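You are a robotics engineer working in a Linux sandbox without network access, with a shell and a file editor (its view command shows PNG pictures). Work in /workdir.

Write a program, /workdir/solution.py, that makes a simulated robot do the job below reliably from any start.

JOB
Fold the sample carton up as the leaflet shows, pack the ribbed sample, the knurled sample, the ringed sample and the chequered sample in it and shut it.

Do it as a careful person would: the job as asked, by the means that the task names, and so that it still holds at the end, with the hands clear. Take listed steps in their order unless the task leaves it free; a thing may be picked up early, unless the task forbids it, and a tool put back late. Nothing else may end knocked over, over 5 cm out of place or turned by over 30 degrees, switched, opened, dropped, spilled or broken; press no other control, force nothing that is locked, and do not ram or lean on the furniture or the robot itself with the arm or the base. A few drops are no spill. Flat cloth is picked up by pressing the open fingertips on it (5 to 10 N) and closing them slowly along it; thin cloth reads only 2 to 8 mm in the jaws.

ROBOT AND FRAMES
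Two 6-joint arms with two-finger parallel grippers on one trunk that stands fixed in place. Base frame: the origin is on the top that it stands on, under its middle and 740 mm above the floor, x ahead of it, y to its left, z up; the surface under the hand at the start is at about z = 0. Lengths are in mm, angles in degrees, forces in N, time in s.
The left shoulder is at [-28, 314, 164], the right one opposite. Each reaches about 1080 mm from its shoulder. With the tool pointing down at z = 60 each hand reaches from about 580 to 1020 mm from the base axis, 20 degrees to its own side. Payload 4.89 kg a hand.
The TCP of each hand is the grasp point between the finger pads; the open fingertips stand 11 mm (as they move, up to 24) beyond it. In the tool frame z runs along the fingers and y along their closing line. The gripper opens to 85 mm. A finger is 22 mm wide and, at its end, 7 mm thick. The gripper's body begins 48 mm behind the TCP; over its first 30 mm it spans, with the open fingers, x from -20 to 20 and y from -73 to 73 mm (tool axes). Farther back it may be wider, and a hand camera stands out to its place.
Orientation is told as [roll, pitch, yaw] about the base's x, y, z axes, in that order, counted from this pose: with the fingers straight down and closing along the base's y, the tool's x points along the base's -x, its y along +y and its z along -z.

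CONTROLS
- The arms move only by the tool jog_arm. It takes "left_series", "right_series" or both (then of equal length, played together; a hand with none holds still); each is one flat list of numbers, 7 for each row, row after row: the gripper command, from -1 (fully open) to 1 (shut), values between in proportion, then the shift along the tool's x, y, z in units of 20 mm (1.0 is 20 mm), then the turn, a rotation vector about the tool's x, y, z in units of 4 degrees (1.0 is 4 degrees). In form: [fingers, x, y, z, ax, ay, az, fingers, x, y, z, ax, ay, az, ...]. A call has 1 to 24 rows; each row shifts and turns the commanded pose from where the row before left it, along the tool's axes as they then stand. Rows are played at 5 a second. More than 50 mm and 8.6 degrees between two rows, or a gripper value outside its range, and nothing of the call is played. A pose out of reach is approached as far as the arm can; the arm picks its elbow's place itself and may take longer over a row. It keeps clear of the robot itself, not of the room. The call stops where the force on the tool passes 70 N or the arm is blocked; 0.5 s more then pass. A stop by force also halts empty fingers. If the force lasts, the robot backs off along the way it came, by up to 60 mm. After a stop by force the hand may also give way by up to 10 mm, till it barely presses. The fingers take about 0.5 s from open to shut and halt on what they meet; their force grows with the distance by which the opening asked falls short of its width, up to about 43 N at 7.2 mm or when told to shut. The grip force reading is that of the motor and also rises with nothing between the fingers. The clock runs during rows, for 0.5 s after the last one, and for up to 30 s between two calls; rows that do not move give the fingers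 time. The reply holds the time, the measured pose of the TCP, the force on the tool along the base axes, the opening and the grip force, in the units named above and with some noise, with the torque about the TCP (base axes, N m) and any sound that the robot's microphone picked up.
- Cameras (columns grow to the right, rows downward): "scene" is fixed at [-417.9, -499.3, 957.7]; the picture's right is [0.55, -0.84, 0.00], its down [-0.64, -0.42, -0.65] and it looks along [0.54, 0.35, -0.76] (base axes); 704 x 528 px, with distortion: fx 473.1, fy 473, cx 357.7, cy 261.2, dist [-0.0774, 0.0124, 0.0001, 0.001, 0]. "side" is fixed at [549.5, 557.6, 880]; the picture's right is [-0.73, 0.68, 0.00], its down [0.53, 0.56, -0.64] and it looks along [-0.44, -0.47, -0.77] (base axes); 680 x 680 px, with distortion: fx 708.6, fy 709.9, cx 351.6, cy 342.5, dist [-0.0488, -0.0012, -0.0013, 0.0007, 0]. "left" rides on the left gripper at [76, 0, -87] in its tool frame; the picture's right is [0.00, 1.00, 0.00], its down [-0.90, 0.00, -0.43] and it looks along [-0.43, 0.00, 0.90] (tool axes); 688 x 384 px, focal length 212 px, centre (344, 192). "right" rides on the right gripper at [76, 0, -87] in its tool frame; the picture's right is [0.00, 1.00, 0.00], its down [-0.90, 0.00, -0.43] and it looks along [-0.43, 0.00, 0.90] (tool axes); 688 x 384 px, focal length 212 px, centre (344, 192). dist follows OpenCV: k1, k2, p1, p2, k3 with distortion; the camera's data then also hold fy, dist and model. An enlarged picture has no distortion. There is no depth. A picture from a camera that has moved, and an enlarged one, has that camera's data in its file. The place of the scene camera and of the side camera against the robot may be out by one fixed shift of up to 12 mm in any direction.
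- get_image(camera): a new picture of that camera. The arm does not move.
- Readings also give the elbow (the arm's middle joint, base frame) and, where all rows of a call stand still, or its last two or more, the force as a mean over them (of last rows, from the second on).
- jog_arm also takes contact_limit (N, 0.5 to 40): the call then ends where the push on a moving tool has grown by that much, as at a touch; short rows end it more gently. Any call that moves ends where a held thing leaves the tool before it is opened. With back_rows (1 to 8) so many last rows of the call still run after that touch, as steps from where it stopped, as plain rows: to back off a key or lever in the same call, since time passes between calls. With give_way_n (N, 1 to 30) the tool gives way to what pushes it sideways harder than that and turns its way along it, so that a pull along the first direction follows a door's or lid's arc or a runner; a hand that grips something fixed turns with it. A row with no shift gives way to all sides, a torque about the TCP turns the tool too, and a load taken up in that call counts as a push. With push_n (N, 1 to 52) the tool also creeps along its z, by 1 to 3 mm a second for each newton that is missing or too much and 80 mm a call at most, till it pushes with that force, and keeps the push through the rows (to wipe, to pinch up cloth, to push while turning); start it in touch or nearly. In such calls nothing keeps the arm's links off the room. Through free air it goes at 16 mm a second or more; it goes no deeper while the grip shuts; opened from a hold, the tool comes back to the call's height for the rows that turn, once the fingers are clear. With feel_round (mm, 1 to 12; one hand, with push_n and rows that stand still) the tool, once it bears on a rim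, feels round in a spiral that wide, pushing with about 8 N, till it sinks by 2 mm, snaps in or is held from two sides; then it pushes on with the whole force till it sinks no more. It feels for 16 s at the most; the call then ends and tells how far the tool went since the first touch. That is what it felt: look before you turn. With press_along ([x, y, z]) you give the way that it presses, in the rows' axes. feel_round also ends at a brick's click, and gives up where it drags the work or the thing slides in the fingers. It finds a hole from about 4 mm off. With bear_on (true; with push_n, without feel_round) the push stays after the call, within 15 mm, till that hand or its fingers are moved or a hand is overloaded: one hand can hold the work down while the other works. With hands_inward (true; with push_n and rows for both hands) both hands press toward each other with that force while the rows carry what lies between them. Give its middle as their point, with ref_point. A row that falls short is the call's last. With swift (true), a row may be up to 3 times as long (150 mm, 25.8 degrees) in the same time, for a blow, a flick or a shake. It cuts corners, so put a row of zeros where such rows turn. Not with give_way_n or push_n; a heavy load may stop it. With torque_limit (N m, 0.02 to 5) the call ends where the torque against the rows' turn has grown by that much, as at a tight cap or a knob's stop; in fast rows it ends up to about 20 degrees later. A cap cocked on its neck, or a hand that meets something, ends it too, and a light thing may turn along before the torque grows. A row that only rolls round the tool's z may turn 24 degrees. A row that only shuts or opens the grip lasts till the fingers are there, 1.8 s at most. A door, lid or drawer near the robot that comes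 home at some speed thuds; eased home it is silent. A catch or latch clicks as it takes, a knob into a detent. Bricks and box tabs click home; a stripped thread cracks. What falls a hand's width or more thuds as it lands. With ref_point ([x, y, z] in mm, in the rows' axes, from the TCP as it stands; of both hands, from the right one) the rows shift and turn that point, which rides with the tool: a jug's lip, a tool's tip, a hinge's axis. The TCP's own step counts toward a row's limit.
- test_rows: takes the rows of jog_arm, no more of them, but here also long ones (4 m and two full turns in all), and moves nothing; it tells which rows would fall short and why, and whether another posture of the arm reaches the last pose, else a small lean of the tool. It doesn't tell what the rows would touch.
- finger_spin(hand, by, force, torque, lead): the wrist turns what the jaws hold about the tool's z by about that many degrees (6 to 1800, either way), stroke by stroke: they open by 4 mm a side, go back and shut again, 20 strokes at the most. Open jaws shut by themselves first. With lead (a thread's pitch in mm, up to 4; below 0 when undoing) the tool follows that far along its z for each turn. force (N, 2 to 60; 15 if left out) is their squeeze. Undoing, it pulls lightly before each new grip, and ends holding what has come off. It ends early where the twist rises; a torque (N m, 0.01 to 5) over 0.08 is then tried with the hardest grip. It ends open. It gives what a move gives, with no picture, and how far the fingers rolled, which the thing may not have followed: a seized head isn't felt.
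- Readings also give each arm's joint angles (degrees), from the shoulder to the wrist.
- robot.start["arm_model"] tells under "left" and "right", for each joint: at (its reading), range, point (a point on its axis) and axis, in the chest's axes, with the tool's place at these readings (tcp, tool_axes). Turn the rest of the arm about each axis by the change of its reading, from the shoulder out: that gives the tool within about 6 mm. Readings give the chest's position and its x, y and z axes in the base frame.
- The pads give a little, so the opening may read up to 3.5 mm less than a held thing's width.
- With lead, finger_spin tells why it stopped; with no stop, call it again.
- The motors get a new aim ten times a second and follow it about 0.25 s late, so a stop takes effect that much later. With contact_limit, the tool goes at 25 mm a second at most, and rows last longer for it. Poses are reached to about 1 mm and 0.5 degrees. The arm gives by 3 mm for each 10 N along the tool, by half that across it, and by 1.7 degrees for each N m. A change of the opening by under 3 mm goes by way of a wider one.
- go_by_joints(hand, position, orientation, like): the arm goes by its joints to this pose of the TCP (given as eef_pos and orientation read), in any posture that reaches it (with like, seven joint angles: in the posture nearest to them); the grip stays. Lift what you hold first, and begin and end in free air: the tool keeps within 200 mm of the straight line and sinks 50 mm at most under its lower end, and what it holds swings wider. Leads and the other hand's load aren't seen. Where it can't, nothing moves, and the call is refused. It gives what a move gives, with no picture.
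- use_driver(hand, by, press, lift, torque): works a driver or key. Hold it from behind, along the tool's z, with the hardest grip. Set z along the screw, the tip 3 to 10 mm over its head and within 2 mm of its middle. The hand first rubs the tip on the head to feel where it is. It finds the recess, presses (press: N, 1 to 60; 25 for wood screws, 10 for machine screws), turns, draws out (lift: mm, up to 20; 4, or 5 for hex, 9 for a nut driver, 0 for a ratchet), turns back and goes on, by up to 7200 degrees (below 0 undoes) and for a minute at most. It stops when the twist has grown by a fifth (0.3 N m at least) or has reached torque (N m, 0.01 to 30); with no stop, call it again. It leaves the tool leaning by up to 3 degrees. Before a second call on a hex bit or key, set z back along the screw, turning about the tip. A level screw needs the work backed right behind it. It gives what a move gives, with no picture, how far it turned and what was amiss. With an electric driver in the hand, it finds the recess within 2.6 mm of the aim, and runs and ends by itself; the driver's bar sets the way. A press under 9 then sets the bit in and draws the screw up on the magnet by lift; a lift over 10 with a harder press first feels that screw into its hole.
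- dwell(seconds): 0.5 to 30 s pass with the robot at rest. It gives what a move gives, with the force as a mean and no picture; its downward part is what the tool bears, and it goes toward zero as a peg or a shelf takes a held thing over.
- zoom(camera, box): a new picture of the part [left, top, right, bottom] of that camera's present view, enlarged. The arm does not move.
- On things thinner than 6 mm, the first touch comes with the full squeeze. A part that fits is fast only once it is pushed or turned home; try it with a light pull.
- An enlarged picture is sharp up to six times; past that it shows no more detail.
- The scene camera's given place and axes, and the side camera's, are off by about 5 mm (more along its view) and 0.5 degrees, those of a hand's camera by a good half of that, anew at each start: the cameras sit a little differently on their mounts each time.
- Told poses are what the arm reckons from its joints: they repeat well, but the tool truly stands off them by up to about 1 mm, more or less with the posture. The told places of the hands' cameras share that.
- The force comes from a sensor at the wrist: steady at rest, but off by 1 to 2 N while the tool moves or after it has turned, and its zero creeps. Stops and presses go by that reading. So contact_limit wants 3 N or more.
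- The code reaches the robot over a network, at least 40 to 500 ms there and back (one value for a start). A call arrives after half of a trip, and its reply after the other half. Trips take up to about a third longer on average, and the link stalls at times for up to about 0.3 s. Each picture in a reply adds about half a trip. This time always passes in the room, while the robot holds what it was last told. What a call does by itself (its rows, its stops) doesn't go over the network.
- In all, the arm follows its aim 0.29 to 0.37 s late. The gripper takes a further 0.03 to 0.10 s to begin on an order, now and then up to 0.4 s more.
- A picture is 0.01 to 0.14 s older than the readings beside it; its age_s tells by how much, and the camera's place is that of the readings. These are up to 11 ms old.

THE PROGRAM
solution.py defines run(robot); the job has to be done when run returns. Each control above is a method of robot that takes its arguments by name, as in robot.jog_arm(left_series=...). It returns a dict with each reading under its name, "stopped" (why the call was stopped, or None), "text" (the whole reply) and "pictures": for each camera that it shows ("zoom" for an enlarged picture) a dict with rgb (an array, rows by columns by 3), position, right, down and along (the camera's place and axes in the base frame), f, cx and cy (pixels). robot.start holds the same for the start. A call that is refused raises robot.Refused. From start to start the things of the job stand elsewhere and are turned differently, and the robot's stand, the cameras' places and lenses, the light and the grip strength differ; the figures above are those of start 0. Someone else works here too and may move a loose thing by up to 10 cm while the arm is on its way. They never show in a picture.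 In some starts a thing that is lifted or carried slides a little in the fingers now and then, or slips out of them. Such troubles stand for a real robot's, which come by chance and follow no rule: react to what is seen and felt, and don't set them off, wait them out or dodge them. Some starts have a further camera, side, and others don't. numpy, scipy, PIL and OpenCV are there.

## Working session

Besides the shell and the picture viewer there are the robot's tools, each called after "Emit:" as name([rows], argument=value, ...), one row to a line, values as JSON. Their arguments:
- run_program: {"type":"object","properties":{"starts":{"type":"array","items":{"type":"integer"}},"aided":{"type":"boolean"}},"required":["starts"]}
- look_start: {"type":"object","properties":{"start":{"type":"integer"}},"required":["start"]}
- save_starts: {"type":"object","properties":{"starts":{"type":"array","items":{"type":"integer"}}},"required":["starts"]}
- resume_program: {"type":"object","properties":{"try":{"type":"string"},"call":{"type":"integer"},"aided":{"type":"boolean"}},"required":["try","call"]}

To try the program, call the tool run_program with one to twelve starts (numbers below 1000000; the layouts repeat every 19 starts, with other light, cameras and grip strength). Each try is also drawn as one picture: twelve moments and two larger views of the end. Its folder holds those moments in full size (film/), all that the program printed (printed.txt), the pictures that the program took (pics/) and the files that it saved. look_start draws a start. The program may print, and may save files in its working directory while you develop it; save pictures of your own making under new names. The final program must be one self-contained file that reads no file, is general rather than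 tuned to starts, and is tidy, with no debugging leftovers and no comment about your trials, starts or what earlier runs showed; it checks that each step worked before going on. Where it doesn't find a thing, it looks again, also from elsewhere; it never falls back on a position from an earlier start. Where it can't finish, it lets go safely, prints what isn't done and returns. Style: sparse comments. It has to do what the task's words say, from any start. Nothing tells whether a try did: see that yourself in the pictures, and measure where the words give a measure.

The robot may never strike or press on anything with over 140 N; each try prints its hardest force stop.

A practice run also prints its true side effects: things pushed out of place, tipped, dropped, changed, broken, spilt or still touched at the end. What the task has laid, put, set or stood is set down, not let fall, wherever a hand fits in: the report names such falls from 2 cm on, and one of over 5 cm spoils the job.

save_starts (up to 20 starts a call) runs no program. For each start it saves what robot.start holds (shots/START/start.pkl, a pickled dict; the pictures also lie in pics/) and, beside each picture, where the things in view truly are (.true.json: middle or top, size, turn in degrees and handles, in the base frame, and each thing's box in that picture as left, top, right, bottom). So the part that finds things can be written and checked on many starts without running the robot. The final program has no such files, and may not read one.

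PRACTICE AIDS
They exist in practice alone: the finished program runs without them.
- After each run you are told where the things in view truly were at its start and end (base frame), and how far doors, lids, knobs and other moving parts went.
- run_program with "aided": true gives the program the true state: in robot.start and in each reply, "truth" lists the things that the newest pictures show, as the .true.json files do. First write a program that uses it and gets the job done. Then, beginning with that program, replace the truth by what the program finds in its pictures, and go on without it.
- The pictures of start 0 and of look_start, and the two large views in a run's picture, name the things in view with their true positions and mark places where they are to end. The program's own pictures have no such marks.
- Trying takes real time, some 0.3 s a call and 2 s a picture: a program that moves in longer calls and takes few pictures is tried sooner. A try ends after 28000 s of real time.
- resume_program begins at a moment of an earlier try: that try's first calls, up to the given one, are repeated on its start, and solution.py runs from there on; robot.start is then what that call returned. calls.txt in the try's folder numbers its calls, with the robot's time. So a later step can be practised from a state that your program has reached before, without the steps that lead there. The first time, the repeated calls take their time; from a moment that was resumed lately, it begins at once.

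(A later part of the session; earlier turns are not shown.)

```bash
cd /workdir; cat plan.py
```

```text
POSTS = ((0, 0, 47, 4, 75), (0, 0, 80, 70, 150), (-25, 0, 55, 150, 400), (60, 420, 84, 4, 400), (60, -420, 84, 4, 400),
         (159, 307, 74, 100, 400))
SHOULDER_SWEEPS = (60, 420, 218, 100, 400), (60, -420, 218, 100, 400)
HOLDS = [(tool(level(cam), level(way), tilt), tilt) for tilt in (0, 15, 30, 42) for way in range(0, 360 if tilt else 1, 45)
         for cam in range(0, 360, 90)]
BEHIND_TIPS = [i for i in range(18) if i not in (0, 5)]


class Holds:
    """The ways a shut finger can press on the given spots without meeting a raised panel."""

    def __init__(self, spots, shapes):
        holds = [(V(*s) - Z * tip_corner(R, -Z)[2], R, 0., k, tilt) for k, s in enumerate(spots) for R, tilt in HOLDS
                 if tilt < 40 or s[2] > 3]
        hands = Path(x[:3] for x in holds).arm('left').hand
        free = np.min([s.gap(hands[:, BEHIND_TIPS]) - 6 for s in shapes] + [s.gap(hands + (0, 0, 8, 0)) for s in shapes], 0) > 4
        holds = [x for x, ok in zip(holds, free) if ok]
        self.spots, self.poses, self.balls = spots, Path(x[:3] for x in holds), hands[free]
        self.spot, self.tilt = np.array([x[3:] for x in holds]).T


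class Task:
    """One fold: the paths that would do it, the spots that hold the carton meanwhile, the shapes it goes through."""

    def __init__(self, name, ways, shapes, then=(), then_costs=(), then_args=()):
        self.name, self.shapes, self.then, self.then_costs, self.then_args = name, shapes, then, then_costs, then_args
        self.tall = np.vstack([s.tall for s in shapes])
        self.then_keys = then and joined(then)
        self.ways = sorted(ways, key=lambda w: w['cost'])
        for k, w in enumerate(self.ways):
            w.update(keys=w['path'].dense(60, 25).few(12), name=(name, k))
        self.keys = joined(w['keys'] for w in self.ways)
        self.cuts = np.cumsum([0] + [len(w['keys']) for w in self.ways])
        self.holds = Holds(sorted({s for w in self.ways for s in w['spots']}), shapes)

    def off_lid(self, balls, at):
        """How far the tall parts of the carton keep off rows of balls."""
        if not len(self.tall):
            return np.full(len(balls), 99.)
        return gap(balls, np.c_[to_base(at, self.tall), np.full(len(self.tall), 4)])

    def partners(self, way):
        """The holds that suit a way and keep clear of its hand."""
        if 'partners' not in way:
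            i = np.flatnonzero(np.isin(self.holds.spot, [self.holds.spots.index(s) for s in way['spots']]))
            for hand in way['keys'].arm('left').hand:
                i = i[gap(self.holds.balls[i], hand) > 3]
            way['partners'] = i
        return way['partners']


class Packing:
    """The grips on a sample that stands at the height z, and the poses that set it into the free slots."""

    def __init__(self, name, z, shape, slots):
        self.name, self.shapes = name, [shape]
        tilts = 0, 15, -15, 30, -30
        self.grips = joined(sample_pose(Z * z, level(90 * k), tilt) for tilt in tilts for k in range(4))
        self.puts = joined(sample_pose(p, across * s, tilt) for tilt in tilts for p, across in slots for s in (1, -1))
        grip_tilt, put_tilt = np.repeat(tilts, 4), np.repeat(tilts, 2 * len(slots))
        self.slant, self.clear = abs(grip_tilt[:, None] - put_tilt), shape.gap(self.puts.opened(54).arm('left').hand) > 0
        self.cost = 4 * self.slant + abs(put_tilt) / 2 + np.arange(len(put_tilt)) // 2 % len(slots) * 3


def pinches(shape):
    """The ways the open fingers can straddle a raised wall to take the carton along."""
    grips = Path((p + along * d + Z * 28, tool(along * cam, along, tilt), 36.)
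                 for p, along in shape.walls for d in (0, 32, -32) for cam in (1, -1) for tilt in (0, 15, -15, 30, -30))
    return grips[shape.gap(grips.arm('left').hand) > 0]


class Planner(Cell):
    """Chooses where the carton is to lie for a fold, which hand folds and how the other holds it down."""

    def __init__(self, robot):
        super().__init__(robot)
        self.tried, self.samples, self.setbacks = Counter(), {}, 0

    def carton_room(self, shape, at):
        """How far the carton, at each of these places, keeps off the things and posts around it."""
        at = np.reshape(at, (-1, 3))
        xy = (shape.rim[:, 0] + 1j * shape.rim[:, 1]) * np.exp(1j * np.radians(at[:, 2:])) + at[:, :1] + 1j * at[:, 1:2]
        z = shape.rim[:, 2]
        balls = np.stack([xy.real, xy.imag, z + 0 * xy.real, 0 * xy.real], -1).astype(np.float32)
        d = [block_gap(balls, b) / doubt for b, doubt in zip(self.blocks, (1, 1.5))] + [at[:, 0] - 5, 450 - xy.imag.max(1)]
        posts = POSTS + SHOULDER_SWEEPS * bool(20 < shape['back'] < 45)
        d += [abs(xy[:, (z > low) & (z < high)] - x - 1j * y).min(1, initial=999) - r for x, y, r, low, high in posts]
        return np.min(d, 0)

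    def slides(self, a, b):
        n = 2 + int(max(np.hypot(*(b - a)[:2]) / 10, abs(b - a)[2] / 2))
        room = self.carton_room(self.shape, np.linspace(a, b, n))
        return room.min() >= min(7, room[0] - .5)

    def places(self, margin, fine):
        """The places that the carton can be slid to, nearest first, and the place before each on its way."""
        cell = V(20, 20, 7.5) / fine
        steps = np.mgrid[-17 * fine:17 * fine + 1, -19 * fine:19 * fine + 1, -20 * fine:20 * fine + 1].reshape(3, -1).T
        steps = steps[(steps[:, 2] == 0) | bool(self.shape.walls)]
        steps = steps[np.linalg.norm(steps, axis=1).argsort()]
        grid = self.place + steps * cell
        keep = ((grid > (10, -40, -110)) & (grid < (340, 340, 60))).all(1) | ~steps.any(1)
        grid, steps = grid[keep], steps[keep]
        room = np.concatenate([self.carton_room(self.shape, g) for g in np.array_split(grid, 20)])
        keep = room >= np.minimum(margin, room[0] - .5 + np.linalg.norm(steps * cell, axis=1) / 12)
        grid, steps = grid[keep], steps[keep]
        a, b = cKDTree(steps).query_pairs(1.8, output_type='ndarray').T
        cost = np.linalg.norm((grid[a] - grid[b]) * (1, 1, 1.5), axis=1)
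        far, before = dijkstra(csr_matrix((cost, (a, b)), (len(grid),) * 2), False, 0, True)
        order = far.argsort()[:np.isfinite(far).sum()]
        return grid, order[steps[order, 2] % 2 == 0], before

    def fit(self, task, at, need, cross):
        """The cheapest pair of way and hold with that much room, at one place of the carton."""
        found = []
        for W, H in (('left', 'right'), ('right', 'left')):
            A = task.keys.placed(at).arm(W)
            room = np.minimum.reduceat(np.minimum(self.free(A), task.off_lid(A.root[:, 4:10], at)), task.cuts[:-1])
            B = None
            for k in np.flatnonzero(room >= need):
                way, rows = task.ways[k], slice(task.cuts[k], task.cuts[k + 1])
                if abs(np.diff(A.q[rows], axis=0)).max() > 120 or self.tried[way['name'], W] > 1:
                    continue
                if task.then and self.follow(task, way, W, at)[0] < need:
                    continue
                if B is None:
                    B = task.holds.poses.placed(at).arm(H)
                    held = np.min([self.free(B), gap(B.end, B.root) - 34, B.hand[:, 0, 0] + 53, task.off_lid(B.all[:, 4:-18], at)], 0)
                    cost = abs(B.q - PARK[H].arm(H).q).max(1) / 8 + task.holds.tilt / 3
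                i = task.partners(way)
                crossed = (B.hand[:, -4, 1] - A.hand[rows, -4, 1].mean()) * SIDE[W]
                i = i[(held[i] >= need) & (crossed[i] < cross)]
                r = np.minimum(held[i], room[k])
                for balls in A.all[rows]:
                    r = np.minimum(r, gap(B.all[i], balls))
                    i, r = i[r >= need], r[r >= need]
                if len(i):
                    c = cost[i] + way['cost'] - 1.5 * np.minimum(r, 25) + abs(A.q[rows][0] - PARK[W].arm(W).q).max() / 8
                    c += np.clip(crossed[i] + 60, 0, 250) / 3 + 40 * self.tried[way['name'], W]
                    j = c.argmin()
                    found.append((c[j], task, W, way, task.holds.poses[i[j]], r[j]))
                    if sum(f[2] == W for f in found) >= 4:
                        break
        for f in sorted(found, key=lambda f: f[0])[:3]:
            if self.reachable({f[2]: f[3]['path'][0].placed(at), OTHER[f[2]]: f[4].placed(at)}):
                return f

    def fit_sample(self, task, at, need, _):
        """The cheapest hand, grip and slot with that much room, at one place of the carton."""
        found, samples = [], self.samples_with(at)
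        picks, puts = task.grips.opened(64).placed(samples.pop(task.name)), task.puts.opened(54).placed(at)
        others = [(x, y, yaw, 23, 23, z + 18, 0) for x, y, yaw, z in samples.values()]
        # Where room is short, the sample may come down on one edge first.
        pairs = task.clear & (task.slant <= 15 * (need < 8))
        for h in SIDE:
            A, B, rest = picks.arm(h), puts.arm(h), PARK[OTHER[h]].arm(OTHER[h])
            close = np.min([self.shape.gap(to_carton(at, A.end))] + [block_gap(A.hand, b) for b in others], 0)
            room = np.min([self.free(A, self.blocks[:1]), apart(A, rest), 15 + 2 * close - 99 * (close < 0), self.past_lid(A, at)], 0)
            room = np.minimum(room[:, None], np.min([self.free(B), apart(B, rest), self.past_lid(B, at)], 0))
            cost = task.cost - 2 * np.minimum(room, 25) + abs(A.q[:, None] - B.q).max(2) / 12
            found += [(cost[i, j] + 30 * self.tried[task.name, h, i], h, i, j) for i, j in np.argwhere(pairs & (room >= need))]
        for cost, h, i, j in sorted(found)[:4]:
            a, b = picks[i].shifted(Z * 62), puts[j].shifted(Z * 75)
            if min(self.best_route(h, a, b, PARK[OTHER[h]], at, True)[0], self.best_route(h, PARK[h], a, PARK[OTHER[h]], at)[0]) > 4:
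                return cost, task, h, i, j

    def past_lid(self, A, at):
        """How far the hand keeps off the raised lid on its way down to these poses."""
        return np.min([self.shape.gap(to_carton(at, A.all[:, 4:] + (0, 0, z, 0)), LID) for z in (0, 25, 50, 75)], 0) - 6

    def samples_with(self, place):
        """Where the samples stand (x, y, yaw, z) once the carton, with those in it, is at this place."""
        samples = dict(self.samples)
        for name, (x, y, yaw, z) in self.samples.items():
            p = to_carton(self.place, V(x, y, z))
            if abs(p[:2]).max() < 75:
                samples[name] = V(*to_base(place, p)[:2], yaw + place[2] - self.place[2], z)
        return samples

    def follow(self, task, way, W, at):
        """The best second part of a task for the hand that held the carton, and its room."""
        H = OTHER[W]
        B, stay = task.then_keys.placed(at).arm(H), way['stay'].placed(at).arm(W).all
        room = [self.free(B), task.off_lid(B.root[:, 4:10], at)] + [gap(B.all, balls) for balls in stay]
        room = np.min(room, 0).reshape(len(task.then), -1).min(1)
        turn = abs(B.q - self.at[H].arm(H).q).max(1).reshape(len(task.then), -1)[:, 0]
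        return room.max(), (turn / 20 - np.minimum(room, 22) + 3 * np.maximum(6 - room, 0) + task.then_costs).argsort()

    def reachable(self, goals):
        return any(all(self.best_route(h, PARK[h], goals[h], other)[0] > 6 for h, other in ((a, PARK[b]), (b, goals[a])))
                   for a, b in (('left', 'right'), ('right', 'left')))

    def plan(self, tasks, fit, moves):
        """The nearest place of the carton at which one of the tasks can be done, and the way there."""
        more, maps = 6 * min(2, self.setbacks), {(2, 0): (self.place[None], [0], None)}
        for need, cross, most, kind in ((max(2, 8 + more - 3 * moves), 60 + 50 * moves, 1, (2, 0)), (14 + more, 40, 260, (9, 1)),
                                        (7, 60, 600, (9, 1)), (4, 140, 600, (9, 1)), (4, 500, 2500, (1, 2)), (0, 500, 1200, (1, 1))):
            grid, order, before = maps[kind] = maps.get(kind) or self.places(*kind)
            fits = np.array([np.min([self.carton_room(s, grid[order]) for s in t.shapes], 0) > kind[0] + 1 for t in tasks])
            for k in np.flatnonzero(fits.any(0))[:most]:
                found = [f for f in (fit(t, grid[order[k]], need, cross) for t, ok in zip(tasks, fits[:, k]) if ok) if f]
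                if found:
                    way = [order[k]]
                    while way[0]:
                        way.insert(0, before[way[0]])
                    return min(found, key=lambda f: f[0])[1:], grid[way]
        raise Failed('the arms cannot get at the %s' % (tasks[0].name,))

    def straighten(self, way):
        """The same way of the carton in few legs and even steps."""
        out, i = [way[0]], 0
        while i < len(way) - 1:
            j = max(j for j in range(i + 1, len(way)) if j == i + 1 or self.slides(way[i], way[j]))
            n = 1 + int(max(np.hypot(*(way[j] - way[i])[:2]) / 14, abs(way[j] - way[i])[2] / 3))
            out += list(np.linspace(way[i], way[j], n + 1)[1:])
            i = j
        return out

    def grip_for(self, way):
        """The hand and grip that take the carton farthest along its way, and how far."""
        grips = pinches(self.shape) if self.shape.walls else Holds(BASE_SPOTS, [self.shape]).poses
        found = []
        for h in SIDE:
            arms = [grips.placed(at).arm(h) for at in way]
            parked = PARK[OTHER[h]].arm(OTHER[h])
            room = np.array([np.min([self.free(A), apart(A, parked), self.shape.gap(to_carton(at, A.root[:, 4:10]))], 0)
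                             for A, at in zip(arms, way)])
            smooth = abs(np.diff([A.q for A in [arms[0]] + arms], axis=0)).max(2) < 40
            # The hand lets go only where it has room to rise.
            exits = np.array([self.free(grips.shifted(Z * 65).placed(at).arm(h)) > 9 for at in way])
            count = np.arange(1, len(way) + 1)[:, None]
            far = (np.cumprod((room > 6) & smooth, 0) * exits * count).max(0)
            cost = -99 * far - np.minimum(np.where(count <= far, room, 99).min(0), 25) - 60 * grips.R[:, 2, 2] ** 2
            cost += abs(arms[0].q - self.at[h].arm(h).q).max(1) / 10
            if not self.shape.walls:
                cost += np.linalg.norm(grips.tip[:, :2], axis=1) / 2
            found += [(cost[i], h, grips[i], far[i]) for i in cost.argsort()[:6]]
        for _, h, grip, n in sorted(found, key=lambda f: f[0]):
            if n > 1 and self.best_route(h, PARK[h], grip.placed(self.place), PARK[OTHER[h]])[0] > 4:
                return h, grip, n
        raise Failed('no hand can move the carton')
```

```bash
cd /workdir; cat act.py; diff bak6/solution_clean2.py <(cat lib0.py kin.py core.py model.py ops.py act.py plan.py see.py job.py)
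```

```text
PARK = {h: pose(V(400, 540 * s, 310), tool(-X)) for h, s in SIDE.items()}
SWERVES = [(high, level(a) * d + Z * z) for high, d, z in (
    (85, 0, 0), (85, 45, 0), (85, 100, 0), (170, 0, 0), (85, 90, 140), (265, 0, 0), (265, 80, 0), (345, 0, 0))
    for a in range(0, 360 if d else 1, 45)]


class Cell(Hands):
    """Takes the hands past each other, the carton and the things on the table."""

    def __init__(self, robot):
        super().__init__(robot)
        self.blocks, self.shape = [], Shape({})
        self.holder = self.loaded = self.place = self.picked = None
        self.wary = 0

    def free(self, A, blocks=None):
        return np.min([A.room(), A.hand[:, 0, 0] + 85] + [block_gap(A.all, b) for b in blocks or self.blocks], 0)

    def room(self, h, path, other=None, place=None, loaded=False):
        A = path.arm(h)
        r = [self.free(A)]
        if other is not None:
            r.append(apart(A, other.arm(OTHER[h])) - self.wary)
        if place is not None:
            # A raised lid stands less exactly than the walls do, and gets twice the room.
            tall = len(self.shape.tall) > 0
            clear = self.shape.gap(to_carton(place, A.all[:, 4:] if tall else A.end)) + 6
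            r += [clear, clear / (1 + tall)]
        if loaded:
            load = np.c_[path.tip + Z * 8, np.full(len(path), 30)][:, None]
            r += [self.shape.gap(to_carton(place, load)), gap(load, MAST), gap(load, A.root)]
        return np.min(r, 0)

    def route(self, h, a, b, high, swerve):
        a1, b1 = (p.shifted(Z * max(0, high - p.tip[0, 2])) for p in (a, b))
        q = (a1 + b1).arm(h).q
        n = 2 + int(abs(q[1] - q[0]).max() / 7) + 3 * swerve.any()
        P, R = arm_fk(h, np.linspace(q[0], q[1], n))
        w = np.linspace(a.w[0], b.w[0], n)
        tip = P + R[:, :, 2] * tip_z(w)[:, None] + np.sin(np.linspace(0, np.pi, n))[:, None] * swerve
        tip[:, 0], tip[:, 2] = np.minimum(tip[:, 0], 530), np.maximum(tip[:, 2], high)
        return (a + a1 + Path(zip(tip, R, w))[1:] + b).dense()

    def best_route(self, h, a, b, *around):
        best = None
        for high, swerve in SWERVES:
            path = self.route(h, a, b, high, swerve)
            r = self.room(h, path, *around)
            gone = np.r_[0, np.cumsum(np.linalg.norm(np.diff(path.tip, axis=0), axis=1))]
            grace = np.maximum(12 - r[0] - gone / 12, (12 - r[-1] - (gone[-1] - gone) / 12) * (r[-1] > 0))
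            score = (r + np.maximum(grace, 0)).min()
            if best is None or score > best[0]:
                best = score, path
            if score >= 10 or r[-1] < 0:
                break
        return best

    def legs(self, goals):
        """How the hands get to their goals: together if that is clear, else in turn, else by way of their rest."""
        options = []
        if len(goals) == 2:
            routes = {h: self.best_route(h, self.at[h], g, None, self.place, h == self.loaded) for h, g in goals.items()}
            paths = evened({h: p for h, (_, p) in routes.items()})
            A, B = (p.arm(h) for h, p in paths.items())
            abreast = apart(A, B)
            lagged = min(abreast.min(), gap(A.all[1:], B.all[:-1]).min(), gap(A.all[:-1], B.all[1:]).min()) - 10 - self.wary
            lagged += max(0, 22 - min(abreast[0], abreast[-1]))
            options.append((min(lagged, *(s for s, _ in routes.values())), [paths]))
        moves, known = list(goals.items()), {}
        rests = [r for r in ([], ['left'], ['right'], ['left', 'right'], ['right', 'left']) if {*r} <= {*goals} - {self.loaded}]
        for order in ([(h, PARK[h]) for h in rest] + moves[::k] for rest in rests for k in (1, -1)):
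            if options and options[-1][0] >= 8:
                break
            at, steps, score = dict(self.at), [], 99
            for h, g in order:
                key = id(at[h]), id(g), id(at[OTHER[h]])
                s, path = known[key] = known.get(key) or self.best_route(h, at[h], g, at[OTHER[h]], self.place, h == self.loaded)
                at[h], score = g, min(score, s)
                steps.append({h: path})
            options.append((score, steps))
        score, steps = max(options, key=lambda o: o[0])
        if score < -3 - self.wary:
            raise Failed('there is no clear way for the arms')
        return steps

    def arrange(self, goals):
        """Takes the hands to their goals, with more room each time that the robot finds a leg too tight."""
        try:
            for self.wary in (0, 15, 35):
                if all(self.travel(paths) for paths in self.legs(goals)):
                    return
                for h in goals:
                    self.ease_off(h)
        finally:
            self.wary = 0
        raise Failed('the arms would not get through')

    def ease_off(self, h):
        """Takes an arm that is close to the robot's own body a little away from it."""
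        for _ in range(3):
            at = self.at[h] = self.read(h)
            if at.arm(h).room()[0] > 14:
                return
            ways = joined(at.shifted(level(a) * 18 + Z * z) for a in range(0, 360, 30) for z in (0, 12))
            self.play({h: ways[self.room(h, ways, self.at[OTHER[h]], self.place, h == self.loaded).argmax()]})

    def travel(self, paths):
        if not self.possible(paths):
            return False
        stop = self.play({h: p[1:] + p[-1] for h, p in paths.items()}, carrying=bool(self.loaded))
        if stop and 'fell short' in stop:
            reached = {h: np.linalg.norm(p.tip - self.at[h].tip, axis=1).argmin() for h, p in paths.items()}
            self.play({h: p[reached[h]::-1] for h, p in paths.items()})
        elif stop:
            raise Failed(stop)
        for h in paths:
            self.at[h] = self.read(h)
        return not stop

    def lower(self, goals):
        self.must({h: g.shifted(Z * 22) for h, g in goals.items()}, step=22)
        self.must({h: g[[0, 0]] for h, g in goals.items()}, step=5, contact_limit=12)

    def hold(self, h, force):
        spot, self.holder = self.at[h].tip[0], h
        self.must({h: self.at[h][[0] * 8]}, push_n=force, bear_on=True, press_along=(-self.at[h].R[0, 2]).tolist())
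        if abs(self.at[h].tip[0, 2] - spot[2] + 5) > 10:
            raise Failed('the holding finger is not on the carton')

    def release(self):
        h, self.holder = self.holder, None
        if h:
            self.play({h: self.at[h].shifted(Z * 12 - self.at[h].R[0, :, 2] * 20)}, step=12)
            self.at[h] = self.read(h)

    def set_down(self):
        """Lowers the sample till it is borne, and lets go of it."""
        h, at = self.loaded, self.at[self.loaded]
        stop = self.play({h: at.shifted(Z * (-2 - at.tip[0, 2] - tip_corner(at.R[0], -Z)[2]))}, step=2, contact_limit=3, carrying=True)
        if stop and 'fell short' in stop and self.at[h].tip[0, 2] > 20:
            raise Failed('the sample cannot be set down here')
        self.loaded = None
        self.play({h: self.at[h].shifted(Z * .5).opened(54)[[0, 0, 0]]})
        self.play({h: self.at[h].shifted(Z * 75)}, step=25)

    def retreat(self):
        """Lets go of whatever the hands touch; the holder goes last."""
        if self.loaded and self.width(self.loaded) > self.at[self.loaded].w[0] + 3:
            with suppress(Failed):
                self.arrange({self.loaded: self.picked.shifted(Z * 62)})
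            self.set_down()
        for h in sorted(SIDE, key=lambda h: h == self.holder):
            at = self.at[h] = self.read(h)
            if at.tip[0, 2] < 180:
                if 1.5 < self.width(h) < 60 and h != self.holder:
                    at = at.opened(max(34, self.width(h) + 10))
                    self.play({h: at[[0, 0, 0]]})
                if self.play({h: at.shifted(-at.R[0, :, 2] * 65)}, step=15):
                    self.play({h: self.at[h].shifted(Z * 55)}, step=15)
                self.at[h] = self.read(h)
        self.holder = self.loaded = None

    def bear(self, h, start, out, push):
        """Feels for the table and then a panel's edge near start; tells their offset and how far the hand gives."""
        near = start.shifted(out * 8)
        idle, dz = self.force(h), 0.
        for _ in range(4):
            dz -= 1.8
            self.must({h: near.shifted(Z * dz)[[0, 0]]}, step=.65)
            felt = (self.force(h) - idle)[2]
            if felt > 2:
                break
        dz += felt / 3.5 + .2
        self.must({h: near.shifted(Z * dz)})
        self.play({h: start.shifted(Z * dz - out * 6)}, step=2, contact_limit=3)
        felt = 0.
        for _ in range(4):
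            self.must({h: self.at[h].shifted(out * (felt - push) / 3.8)[[0, 0]]})
            felt = (self.force(h) - idle) @ out
            if felt > .8 * push:
                break
        offset = self.at[h].tip[0] - start.tip[0] + out * felt / 4
        if felt < push / 2 or abs(offset @ out) > 8:
            raise Failed('the edge is not felt where it was seen')
        return offset, felt / 4
365a366,371
>     def walls(self):
>         """The middle and the direction of each wall that stands."""
>         walls = [(X * s * 82.5, Y) for s in (1, -1) if self['side', s] > 70]
>         return walls + [(Y * 83, X)] * bool(self['inner'] > 80 and self['front'] > 80)
> 
>     @cached_property
719a726,727
>                 for h in goals:
>                     self.ease_off(h)
723a732,740
>     def ease_off(self, h):
>         """Takes an arm that is close to the robot's own body a little away from it."""
>         for _ in range(3):
>             at = self.at[h] = self.read(h)
>             if at.arm(h).room()[0] > 14:
>                 return
>             ways = joined(at.shifted(level(a) * 18 + Z * z) for a in range(0, 360, 30) for z in (0, 12))
>             self.play({h: ways[self.room(h, ways, self.at[OTHER[h]], self.place, h == self.loaded).argmax()]})
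> 
871,873d887
<     walls = [(X * s * 82.5, Y) for s in (1, -1) if shape['side', s] > 70]
<     if shape['inner'] > 80 and shape['front'] > 80:
<         walls.append((Y * 83, X))
875c889
<                  for p, along in walls for d in (0, 32, -32) for cam in (1, -1) for tilt in (0, 15, -15, 30, -30))
---
>                  for p, along in shape.walls for d in (0, 32, -32) for cam in (1, -1) for tilt in (0, 15, -15, 30, -30))
892c906
<         d = [block_gap(balls, b) for b in self.blocks] + [at[:, 0] - 5, 450 - xy.imag.max(1)]
---
>         d = [block_gap(balls, b) / doubt for b, doubt in zip(self.blocks, (1, 1.5))] + [at[:, 0] - 5, 450 - xy.imag.max(1)]
906c920
<         steps = steps[(steps[:, 2] == 0) | bool(self.shape.raised)]
---
>         steps = steps[(steps[:, 2] == 0) | bool(self.shape.walls)]
1028c1042
<         grips = pinches(self.shape) if self.shape.raised else Holds(BASE_SPOTS, [self.shape]).poses
---
>         grips = pinches(self.shape) if self.shape.walls else Holds(BASE_SPOTS, [self.shape]).poses
1036,1037c1050,1054
<             good = np.cumprod((room > 6) & smooth, 0)
<             cost = -99 * good.sum(0) - np.minimum(np.where(good, room, 99).min(0), 25) - 60 * grips.R[:, 2, 2] ** 2
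---
>             # The hand lets go only where it has room to rise.
>             exits = np.array([self.free(grips.shifted(Z * 65).placed(at).arm(h)) > 9 for at in way])
>             count = np.arange(1, len(way) + 1)[:, None]
>             far = (np.cumprod((room > 6) & smooth, 0) * exits * count).max(0)
>             cost = -99 * far - np.minimum(np.where(count <= far, room, 99).min(0), 25) - 60 * grips.R[:, 2, 2] ** 2
1039c1056
<             if not self.shape.raised:
---
>             if not self.shape.walls:
1041c1058
<             found += [(cost[i], h, grips[i], good[:, i].sum()) for i in cost.argsort()[:6]]
---
>             found += [(cost[i], h, grips[i], far[i]) for i in cost.argsort()[:6]]
1324c1341,1344
<     return settle(place, shape, 5, 3, 2)
---
>     place, shape = settle(place, shape, 5, 3, 2)
>     # The ears of a flat side lie flat too, though the mast may hide one.
>     flat = [s for s in (1, -1) if shape['side', s] < 10]
>     return place, shape.but({name: 0 for s in flat for name in (('side', s), ('ear', s, 1), ('ear', s, -1))})
1541c1561
<         if self.shape.raised:
---
>         if self.shape.walls:
```

```bash
cd /workdir; for i in $(seq 1 56); do if [ -s tmp/d2.txt ] && ! pgrep -f dry.py >/dev/null; then break; fi; sleep 10; done; cat tmp/d1.txt; echo ----; cat tmp/d2.txt
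```

```text
13: carries 15 minroom room 5  2 Trying again: no hand can move the carton| 1 END 922|
0: carries 13 minroom room 6  1 END 928|
14: carries 12 minroom room 8  1 END 912|
18: carries 13 minroom room 10  1 END 963|
2: carries 9 minroom room 8  1 END 860|
3: carries 13 minroom room 11  1 END 938|
7: carries 12 minroom room 5  1 END 906|
8: carries 12 minroom room 10  1 END 920|
4: carries 11 minroom room 6  1 END 906|
10: carries 12 minroom room 9  1 END 930|
----
1: carries 5 minroom room 12  1 END 762|
5: carries 8 minroom room 14  1 END 879|
6: carries 8 minroom room 10  1 END 830|
9: carries 8 minroom room 9  1 END 839|
11: carries 8 minroom room 10  1 END 837|
12: carries 7 minroom room 10  1 END 805|
15: carries 10 minroom room 5  1 END 894|
16: carries 7 minroom room 14  1 END 800|
17: carries 7 minroom room 5  1 END 818|
```

```bash
cd /workdir; cat tmp/dry/13.txt | cut -c1-200; cat dry.py; cat dbg.py
```

```text
[6 t13] plan ('side', 1) right [ 37. 165.  -8.] cost 0 room 30 legs 1 cpu 0
[21 t58] plan ('side', -1) left [ 57. 165. -23.] cost 15 room 16 legs 3 cpu 0
[30 t76] plan ('side', -1) left [ 57. 165. -23.] cost 15 room 16 legs 1 cpu 0
[45 t121] plan ('ear', 1, 1) right [ 57. 165. -23.] cost 30 room 11 legs 1 cpu 1
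[59 t164] plan ('ear', 1, -1) left [ 37. 205.  -8.] cost 34 room 18 legs 3 cpu 1
[68 t182] plan ('ear', 1, -1) right [ 37. 205.  -8.] cost 30 room 12 legs 1 cpu 0
[84 t223] plan ('ear', -1, -1) left [117. 165. -38.] cost 15 room 19 legs 6 cpu 2
[93 t242] plan ('ear', -1, -1) left [117. 165. -38.] cost 0 room 11 legs 1 cpu 0
[107 t282] plan ('ear', -1, 1) right [ 77. 145. -98.] cost 15 room 17 legs 9 cpu 3
[116 t303] plan ('ear', -1, 1) left [ 77. 145. -98.] cost 0 room 6 legs 1 cpu 0
[130 t342] plan front right [ 57. 145. -98.] cost 0 room 16 legs 2 cpu 0
[139 t361] plan front right [ 57. 145. -98.] cost 0 room 16 legs 1 cpu 0
[152 t390] plan front right [ 37. 165. -98.] cost 15 room 15 legs 2 cpu 1
Trying again: no hand can move the carton
[154 t391] plan front right [ 17. 165. -68.] cost 15 room 27 legs 5 cpu 3
Trying again: no hand can move the carton
[156 t393] plan front right [ 37. 145. -98.] cost 0 room 12 legs 2 cpu 5
[165 t412] plan front right [ 47. 145. -98.] cost 0 room 12 legs 1 cpu 4
[183 t449] plan flap right [167. 225.  -8.] cost 0 room 10 legs 13 cpu 5
[195 t480] plan flap right [167. 225.  -8.] cost 0 room 10 legs 1 cpu 0
[209 t509] plan ('wing', 1) right [157. 225.  -8.] cost 0 room 9 legs 2 cpu 1
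[218 t525] plan ('wing', 1) right [157. 225.  -8.] cost 0 room 9 legs 1 cpu 0
[233 t564] plan ('wing', -1) left [217. 325. -23.] cost 0 room 15 legs 7 cpu 0
[242 t583] plan ('wing', -1) left [217. 325. -23.] cost 0 room 15 legs 1 cpu 0
[257 t627] plan back right [217. 205.  -8.] cost 0 room 5 legs 13 cpu 3
[266 t642] plan back right [217. 205.  -8.] cost 0 room 5 legs 1 cpu 2
[280 t678] plan ribbed right [217. 205.  -8.] [ 0.  0. -1.] legs 1 cpu 0
[299 t722] plan knurled right [197. 165.  -8.] [-0.3  0.  -1. ] legs 3 cpu 0
[308 t736] plan knurled right [197. 165.  -8.] [-0.3  0.  -1. ] legs 1 cpu 0
[323 t768] plan ringed right [197. 165.  -8.] [ 0.   0.5 -0.9] legs 1 cpu 0
[339 t806] plan chequered left [197. 205.  -8.] [-0.3  0.  -1. ] legs 3 cpu 1
[348 t820] plan chequered left [197. 205.  -8.] [-0.3  0.  -1. ] legs 1 cpu 0
[365 t854] plan lid right [117. 125.  37.] cost 0 room 23 legs 7 cpu 1
[375 t875] plan lid right [117. 125.  37.] cost 0 room 23 legs 1 cpu 0
flush eye [array([199.9,  -0.4, 330. ]), array([-234.9, -655.7,  421. ])]
END 922
import sys,pickle,numpy as np,json,glob
import solution as S
from scipy.spatial.transform import Rotation as Rot
R0=np.diag([-1.,1,-1])
class Fake:
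    class Refused(Exception): pass
    def __init__(s,i):
        s.start=pickle.load(open(f'shots/{i}/start.pkl','rb')); s.r=dict(s.start); th={}
        for f in glob.glob(f'shots/{i}/pics/*.true.json'):
            for t in json.load(open(f))['things']: th[t['name']]=t
        s.start['truth']=s.r['truth']=list(th.values()); s.r['stopped']=None
    def jog_arm(s,**k):
        r=dict(s.r); r['stopped']=None
        for h in ('left','right'):
            a=k.get(h+'_series')
            if not a: continue
            p=np.array(r[h+'_eef_pos']); R=Rot.from_euler('xyz',r[h+'_orientation'],degrees=True).as_matrix()@R0; a=np.reshape(a,(-1,7))
            assert len(a)<=24
            for x in a:
                assert np.linalg.norm(x[1:4])<2.5 and np.linalg.norm(x[4:])<2.15
                p=p+R@x[1:4]*20; R=R@Rot.from_rotvec(x[4:]*4,degrees=True).as_matrix()
            w=round((1-x[0])*42.5,1); w={0:2.8,7.5:9.7,36:46 if p[2]<400 and s.job.__dict__.get('packing') else 36}.get(w,w)
            r[h+'_eef_pos']=list(p); r[h+'_orientation']=list(Rot.from_matrix(R@R0).as_euler('xyz',degrees=True)); r[h+'_grip_width']=w
        r['heard']='click, click'; r['text']=''; r['time_s']=round(r['time_s']+.2*max(len(k.get(h+'_series',[])) for h in ('left','right'))/7+.8,1); s.r=r; return r
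    def get_image(s,camera): return s.start
    def zoom(s,camera,box): return dict(s.start,pictures={'zoom':s.start['pictures'][camera]})
    def dwell(s,seconds): s.r['time_s']+=seconds; return s.r
    def test_rows(s,**k): return dict(text='')
S.DRY=True
S.Cell.bear=lambda b,*a:(np.zeros(3),4.)
f=Fake(int(sys.argv[1]))
def survey(b):
    b.place = S.pl(b.robot.start); b.blocks = list(min(S.LAYS, key=lambda l: np.abs(S.V(*l[0]) - b.place).sum())[1])
    for n in S.SAMPLES: t = b.robot.known[n + ' sample']; b.samples[n] = S.V(*t['centre'][:2], t['yaw'], t['foot_top_z'][0])
    b.overview(0*S.Z); b.look()
def look(b): b.go_look(S.to_base(b.place, b.shape.rim))
_sd=S.Cell.set_down
def set_down(b):
    h=b.loaded; R=b.at[h].R[0]; b.samples[b.cur]=S.V(*b.at[h].tip[0,:2], np.degrees(np.arctan2(R[1,1],R[0,1])), 3); _sd(b)
S.Cell.set_down=set_down; S.wrap(S.Job,'pack_sample',before=lambda b,n:setattr(b,'cur',n))
S.wrap(S.Job,'shut_lid',after=lambda b,*a:setattr(b,'done',1))
_l=look
def look(b):
    if getattr(b,'done',0): b.shape=b.shape.but(S.STANCES['lid'][-1])
    b.shape=b.shape.but({k:np.float64(v)+.01 for k,v in b.shape.folds.items()}); _l(b)
S.Eyes.lid_is_flush=lambda b:bool(b.go_look(S.to_base(b.place,b.shape.rim),turns=(0,90,180,270),aside=b.ahead(S.X)*200-S.Z*70)) and not print('flush eye',[S.to_carton(b.place,p.tcp[0]+p.R[0]@S.EYE) for p in b.at.values()]);S.Eyes.survey=survey; S.Eyes.look=look; S.Eyes.picture=lambda b,*a:None; S.Job.confirm=lambda b,*a:None; S.Eyes.find_sample=lambda b,*a:True
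S.wrap(S.Job,'survey',before=lambda b:setattr(f,'job',b)); S.wrap(S.Job,'pack',before=lambda b:setattr(b,'packing',1),after=lambda b,r:setattr(b,'packing',0))
import os; os.chdir('tmp'); N=sys.argv[1]
job=S.Job(S.Spy(f)); f.job=job; steps=list(job.steps().items()); k0=int(sys.argv[2]) if len(sys.argv)>2 else 0; k1=int(sys.argv[3]) if len(sys.argv)>3 else 99
if k0:
    st,f.r=pickle.load(open(f'dry/{N}_{k0}.pkl','rb')); job.__dict__.update(st)
try:
    for k,(title,step) in list(enumerate(steps))[k0:k1]:
        step(); pickle.dump(({k:v for k,v in job.__dict__.items() if k!='robot'},f.r),open(f'dry/{N}_{k+1}.pkl','wb'))
except S.Failed as e: print('Not done',title,e)
print('END',round(f.r['time_s']))


import pickle, time, sys, traceback
np.set_printoptions(precision=1, suppress=True, linewidth=200)
DRY = False
LAYS=[((20.0, 165.0, -15.0), [(410.0, 188.0, -100.0, 210.0, 96.5, 270.0, 146.0), (199.1, -230.9, -154.9, 158.0, 45.0, 25.0, 0.0)]), ((167.0, 182.0, -30.0), [(478.0, 69.0, -104.0, 210.0, 96.5, 270.0, 146.0), (289.3, -255.1, -168.1, 158.0, 45.0, 25.0, 0.0)]), ((72.0, 180.0, -24.0), [(449.0, 85.0, -80.0, 210.0, 96.5, 270.0, 146.0), (287.6, -299.3, 29.4, 158.0, 45.0, 25.0, 0.0)]), ((35.0, 168.0, 4.0), [(425.0, 103.0, -81.0, 210.0, 96.5, 270.0, 146.0), (133.3, -263.7, 170.4, 158.0, 45.0, 25.0, 0.0)]), ((41.0, 228.0, 17.0), [(454.0, 117.0, -88.0, 210.0, 96.5, 270.0, 146.0), (213.1, -295.5, -77.3, 158.0, 45.0, 25.0, 0.0)]), ((175.0, 230.0, -6.0), [(480.0, 76.0, -91.0, 210.0, 96.5, 270.0, 146.0), (166.0, -232.5, 148.5, 158.0, 45.0, 25.0, 0.0)]), ((210.0, 164.0, -1.0), [(453.0, 102.0, -86.0, 210.0, 96.5, 270.0, 146.0), (309.6, -293.2, 159.5, 158.0, 45.0, 25.0, 0.0)]), ((47.0, 225.0, -29.0), [(385.0, 34.0, -100.0, 210.0, 96.5, 270.0, 146.0), (130.7, -290.5, -8.8, 158.0, 45.0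, 25.0, 0.0)]), ((89.0, 235.0, 25.0), [(400.0, 143.0, -83.0, 210.0, 96.5, 270.0, 146.0), (253.0, -264.9, 61.2, 158.0, 45.0, 25.0, 0.0)]), ((83.0, 182.0, -22.0), [(461.0, 125.0, -90.0, 210.0, 96.5, 270.0, 146.0), (298.6, -253.9, -164.5, 158.0, 45.0, 25.0, 0.0)]), ((80.0, 219.0, -2.0), [(443.0, 68.0, -72.0, 210.0, 96.5, 270.0, 146.0), (159.5, -274.2, 3.3, 158.0, 45.0, 25.0, 0.0)]), ((110.0, 233.0, -13.0), [(443.0, 93.0, -88.0, 210.0, 96.5, 270.0, 146.0), (290.3, -269.0, -28.8, 158.0, 45.0, 25.0, 0.0)]), ((72.0, 182.0, -12.0), [(492.0, 83.0, -75.0, 210.0, 96.5, 270.0, 146.0), (282.5, -291.5, 168.9, 158.0, 45.0, 25.0, 0.0)]), ((37.0, 165.0, -8.0), [(390.0, 105.0, -97.0, 210.0, 96.5, 270.0, 146.0), (206.3, -242.9, -26.3, 158.0, 45.0, 25.0, 0.0)]), ((15.0, 216.0, -7.0), [(437.0, 119.0, -100.0, 210.0, 96.5, 270.0, 146.0), (152.0, -231.7, -171.7, 158.0, 45.0, 25.0, 0.0)]), ((171.0, 216.0, 12.0), [(426.0, 121.0, -77.0, 210.0, 96.5, 270.0, 146.0), (230.2, -247.8, -3.5, 158.0, 45.0, 25.0, 0.0)]), ((102.0, 204.0, 11.0), [(453.0, 14.0, -99.0, 210.0, 96.5, 270.0, 146.0), (116.5, -241.1, -177.5, 158.0, 45.0, 25.0, 0.0)]), ((66.0, 236.0, 34.0), [(465.0, 109.0, -91.0, 210.0, 96.5, 270.0, 146.0), (291.6, -219.8, -160.2, 158.0, 45.0, 25.0, 0.0)]), ((29.0, 201.0, 11.0), [(450.0, 109.0, -78.0, 210.0, 96.5, 270.0, 146.0), (150.3, -244.8, 164.5, 158.0, 45.0, 25.0, 0.0)])]
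NAMES = {'front': 'front wall', 'top': 'wall top', 'inner': 'inner wall', 'back': 'back wall', 'lid': 'lid', 'flap': 'lid flap'}
for s, c in ((1, 'left'), (-1, 'right')):
    NAMES['side', s] = c + ' side'; NAMES['wing', s] = c + ' lid wing'; NAMES['ear', s, 1] = c + ' front ear'; NAMES['ear', s, -1] = c + ' back ear'
def parts(r): return {t['name'].replace('sample carton ', ''): t for t in r.get('truth', [])}
def angles(r): return ' '.join('%s=%.0f' % (''.join(w[0] for w in k.split()) if k != 'lid' else k, t['now']) for k, t in sorted(parts(r).items()) if abs(t.get('now', 0)) > 2)
def pl(r):
    t = parts(r).get('sample carton')
    return t and V(*t['centre'][:2], t['yaw'] % 360 - 180)

import builtins
def print(*a):
    if DRY or str(a[0]).startswith('Not done'): builtins.print(*a)
    if str(a[0]).startswith('Not done') and sys.exc_info()[0] not in (None, Failed): builtins.print(traceback.format_exc()[-300:])
    if not DRY:
        with open('log.txt', 'a') as f: builtins.print(*a, file=f)

class Spy:
    """wraps the robot: remembers the newest reply and all truth seen"""
    def __init__(s, robot): s.r = robot; s.start = robot.start; s.Refused = robot.Refused; s.now = robot.start; s.n = 0; s.known = parts(robot.start); s.fmax = 0
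    def __getattr__(s, k):
        def f(**a):
            r = getattr(s.r, k)(**a); s.now = r; s.n += 1; s.known.update(parts(r))
            if r.get('stopped') and 'changed by' not in r['stopped']: print('   STOP', s.n, r['stopped'][:90])
            if r.get('heard') and not DRY: print('   heard', s.n, r['heard'])
            for h in SIDE:
                if h + '_wrist_force' in r and k == 'jog_arm' and h + '_series' in a and 'push_n' not in a: s.fmax = max(s.fmax, np.linalg.norm(r[h + '_wrist_force']))
            return r
        return f

def log(b, *a):
    print('[%d t%.0f]' % (b.robot.n, b.last['time_s']), *a)
def wrap(cls, name, before=None, after=None):
    f = getattr(cls, name)
    def g(b, *a, **k):
        if before: before(b, *a, **k)
        t = time.process_time(); r = f(b, *a, **k); b.cpu = time.process_time() - t
        if after: after(b, r, *a, **k)
        return r
    setattr(cls, name, g)
def keep(b, v, h, *a):
    v.hand = h; v.truth = b.robot.now.get('truth'); v.n = b.robot.n; v.at = {h: tuple(b.read(h))[0] for h in SIDE}
def save(b, kind, views, **more):
    if DRY: return
    pickle.dump(dict(kind=kind, place=b.place, folds=b.shape.folds, samples=dict(b.samples), blocks=b.blocks, known=b.robot.known, more=more, cams={h: (c.error, c.table) for h, c in b.cameras.items()}, latched=b.latched,
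                     views=[dict(hand=v.hand, balls=v.balls, truth=v.truth, at=v.at, n=v.n, picture={k: v.picture[k] for k in ('rgb', 'position', 'right', 'down', 'along', 'f', 'cx', 'cy')}) for v in views]),
                open('d%03d_%s.pkl' % (b.robot.n, kind), 'wb'))
wrap(Eyes, 'picture', after=keep)
wrap(Planner, 'plan', after=lambda b, r, *a: log(b, 'plan', r[0][0].name, r[0][1], r[1][-1], 'cost %.0f room %.0f' % (r[0][2]['cost'], r[0][4]) if len(r[0]) == 5 else r[0][0].grips.R[r[0][2], :, 2], 'legs %d cpu %.0f' % (len(r[1]), b.cpu)))
wrap(Cell, 'bear', after=lambda b, r, *a: log(b, '  bear', to_carton((0, 0, b.place[2]), r[0]), '%.0f N' % (r[1] * 4)))
_play = Hands.play
def play(b, paths, **k):
    r = _play(b, paths, **k)
    if r and 'fell short' in r and k.get('step') != 12:
        print('   SHORT', b.robot.n, r, {h: b.read(h).arm(h).q[0].round(1).tolist() for h in SIDE}, [l[60:170] for l in b.last['text'].split('\n') if 'out of reach' in l])
    return r
Hands.play = play
def traced(name, keys):
    f = getattr(Job, name)
    def g(b, *a):
        b.trace = keys.split()
        if not DRY: print('  >', name, a[1] if len(a) > 1 else a[0], {h: (to_carton(b.place, p.tip[0]).round().tolist(), (rv(Z, -b.place[2]) @ p.R[0, :, 2]).round(1).tolist()) for h, p in b.at.items()})
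        try: return f(b, *a)
        finally: b.trace = None
    setattr(Job, name, g)
for n, k in (('roll_front', 'fw wt iw'), ('raise_lid', 'bw lid'), ('shut_lid', 'bw lid lf llw rlw'), ('pack_sample', '')): traced(n, k)
def after_play(b, r, paths, **k):
    if getattr(b, 'trace', None) is None or DRY: return
    a = ' '.join(x for x in angles(b.last).split() if x.split('=')[0] in b.trace); p = pl(b.last)
    print('    ~', b.robot.n, *['%s %s F%s w%.1f' % (h[0], to_carton(b.place, b.read(h).tip[0]).round().astype(int).tolist(), (rv(Z, -b.place[2]) @ b.force(h)).round().astype(int).tolist(), b.width(h)) for h in SIDE if h in paths or h == b.holder],
          '' if p is None or abs(p - b.place).max() < 2 else 'MOVED %s' % to_carton((0, 0, b.place[2]), p - b.place).round(), a, (r or '')[:50])
wrap(Hands, 'play', after=after_play)
def short(k): return ''.join(w[0] for w in NAMES[k].split()) if k != 'lid' else k
def on_measure(b, r, view, guess):
    save(b, 'look', [view], creases=b.creases, guess=guess, result=(r[0], r[1], r[2].folds))
    found, place, shape = r; t = {'truth': view.truth or []}; p = pl(t); P = parts(t)
    bad = ' '.join('%s=%.0f/%.0f' % (short(k), shape[k], P[n]['now']) if n in P else '%s=%.0f' % (short(k), shape[k]) for k, n in NAMES.items()
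                   if k in b.creases or n in P and abs(P[n]['now'] - shape[k]) > 7)
    log(b, 'look', view.hand[0], '%.2f' % found, place, 'moved', (place - b.place).round(), 'err', None if p is None else place - p, bad, 'Fmax %.0f cpu %.0f' % (b.robot.fmax, b.cpu)); b.robot.fmax = 0
wrap(Eyes, 'measure', after=on_measure)
_score = Outline.score
def score(o, inner=1):
    r = _score(o, inner)
    if not inner: JOB[0].flush = o.view; JOB[0].scores = getattr(JOB[0], 'scores', []) + [round(float(r))]
    return r
Outline.score = score
def on_flush(b, r):
    if DRY: return
    t = {'truth': b.flush.truth or []}; p = pl(t); save(b, 'flush', [b.flush])
    log(b, 'flush', r, b.scores, 'eye', to_carton(b.place, b.flush.pose[0]).round(), None if p is None else b.place - p, [x for x in angles(t).split() if x[:2] in ('li', 'bw', 'lf')]); b.scores = []
wrap(Eyes, 'lid_is_flush', after=on_flush)
wrap(Eyes, 'find_leaflet', before=lambda b, views: b.place is None and save(b, 'stock', views))
wrap(Eyes, 'take_stock', after=lambda b, r, views: log(b, 'stock', r, [np.round(x[:3]).tolist() for x in b.blocks], 'cpu %.0f' % b.cpu))
wrap(Eyes, 'calibrate', after=lambda b, r: log(b, 'calibrated', b.place, {h: c.error for h, c in b.cameras.items()}))
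def on_sample(b, r, views, name, near, span):
    t = parts({'truth': views[0].truth or []}).get(name + ' sample'); s = b.samples.get(name)
    if span > 64 and len(views) == 1: save(b, 'spot', views, name=name, near=near, span=span)
    inside = t and b.place is not None and abs(to_carton(b.place, V(*t['centre']))[:2]).max() < 80
    if span > 64 or r or inside:
        log(b, '  sample', name, r, s if span > 64 or s is None else to_carton(b.place, s[[0, 1, 3]]), 'err', t and s is not None and V(*(s[:2] - t['centre'][:2]), (s[2] - t['yaw'] + 45) % 90 - 45, s[3] - t['foot_top_z'][0]))
wrap(Eyes, 'find_sample', after=on_sample)
_moved = carton_moved
def carton_moved(views, place, shape):
    r = _moved(views, place, shape); p = pl({'truth': views[-1].truth or []})
    if r or p is not None and abs(p - place).max() > 4:
        print('   hover', views[-1].n, r, None if p is None else p - place); save(JOB[0], 'hover', views)
    return r
JOB = []
wrap(Eyes, '__init__', after=lambda b, *a: JOB.append(b))
_run = run
def run(robot):
    r = Spy(robot)
    _run(r)
    print('END', r.n, angles({'truth': list(r.known.values())}))
```

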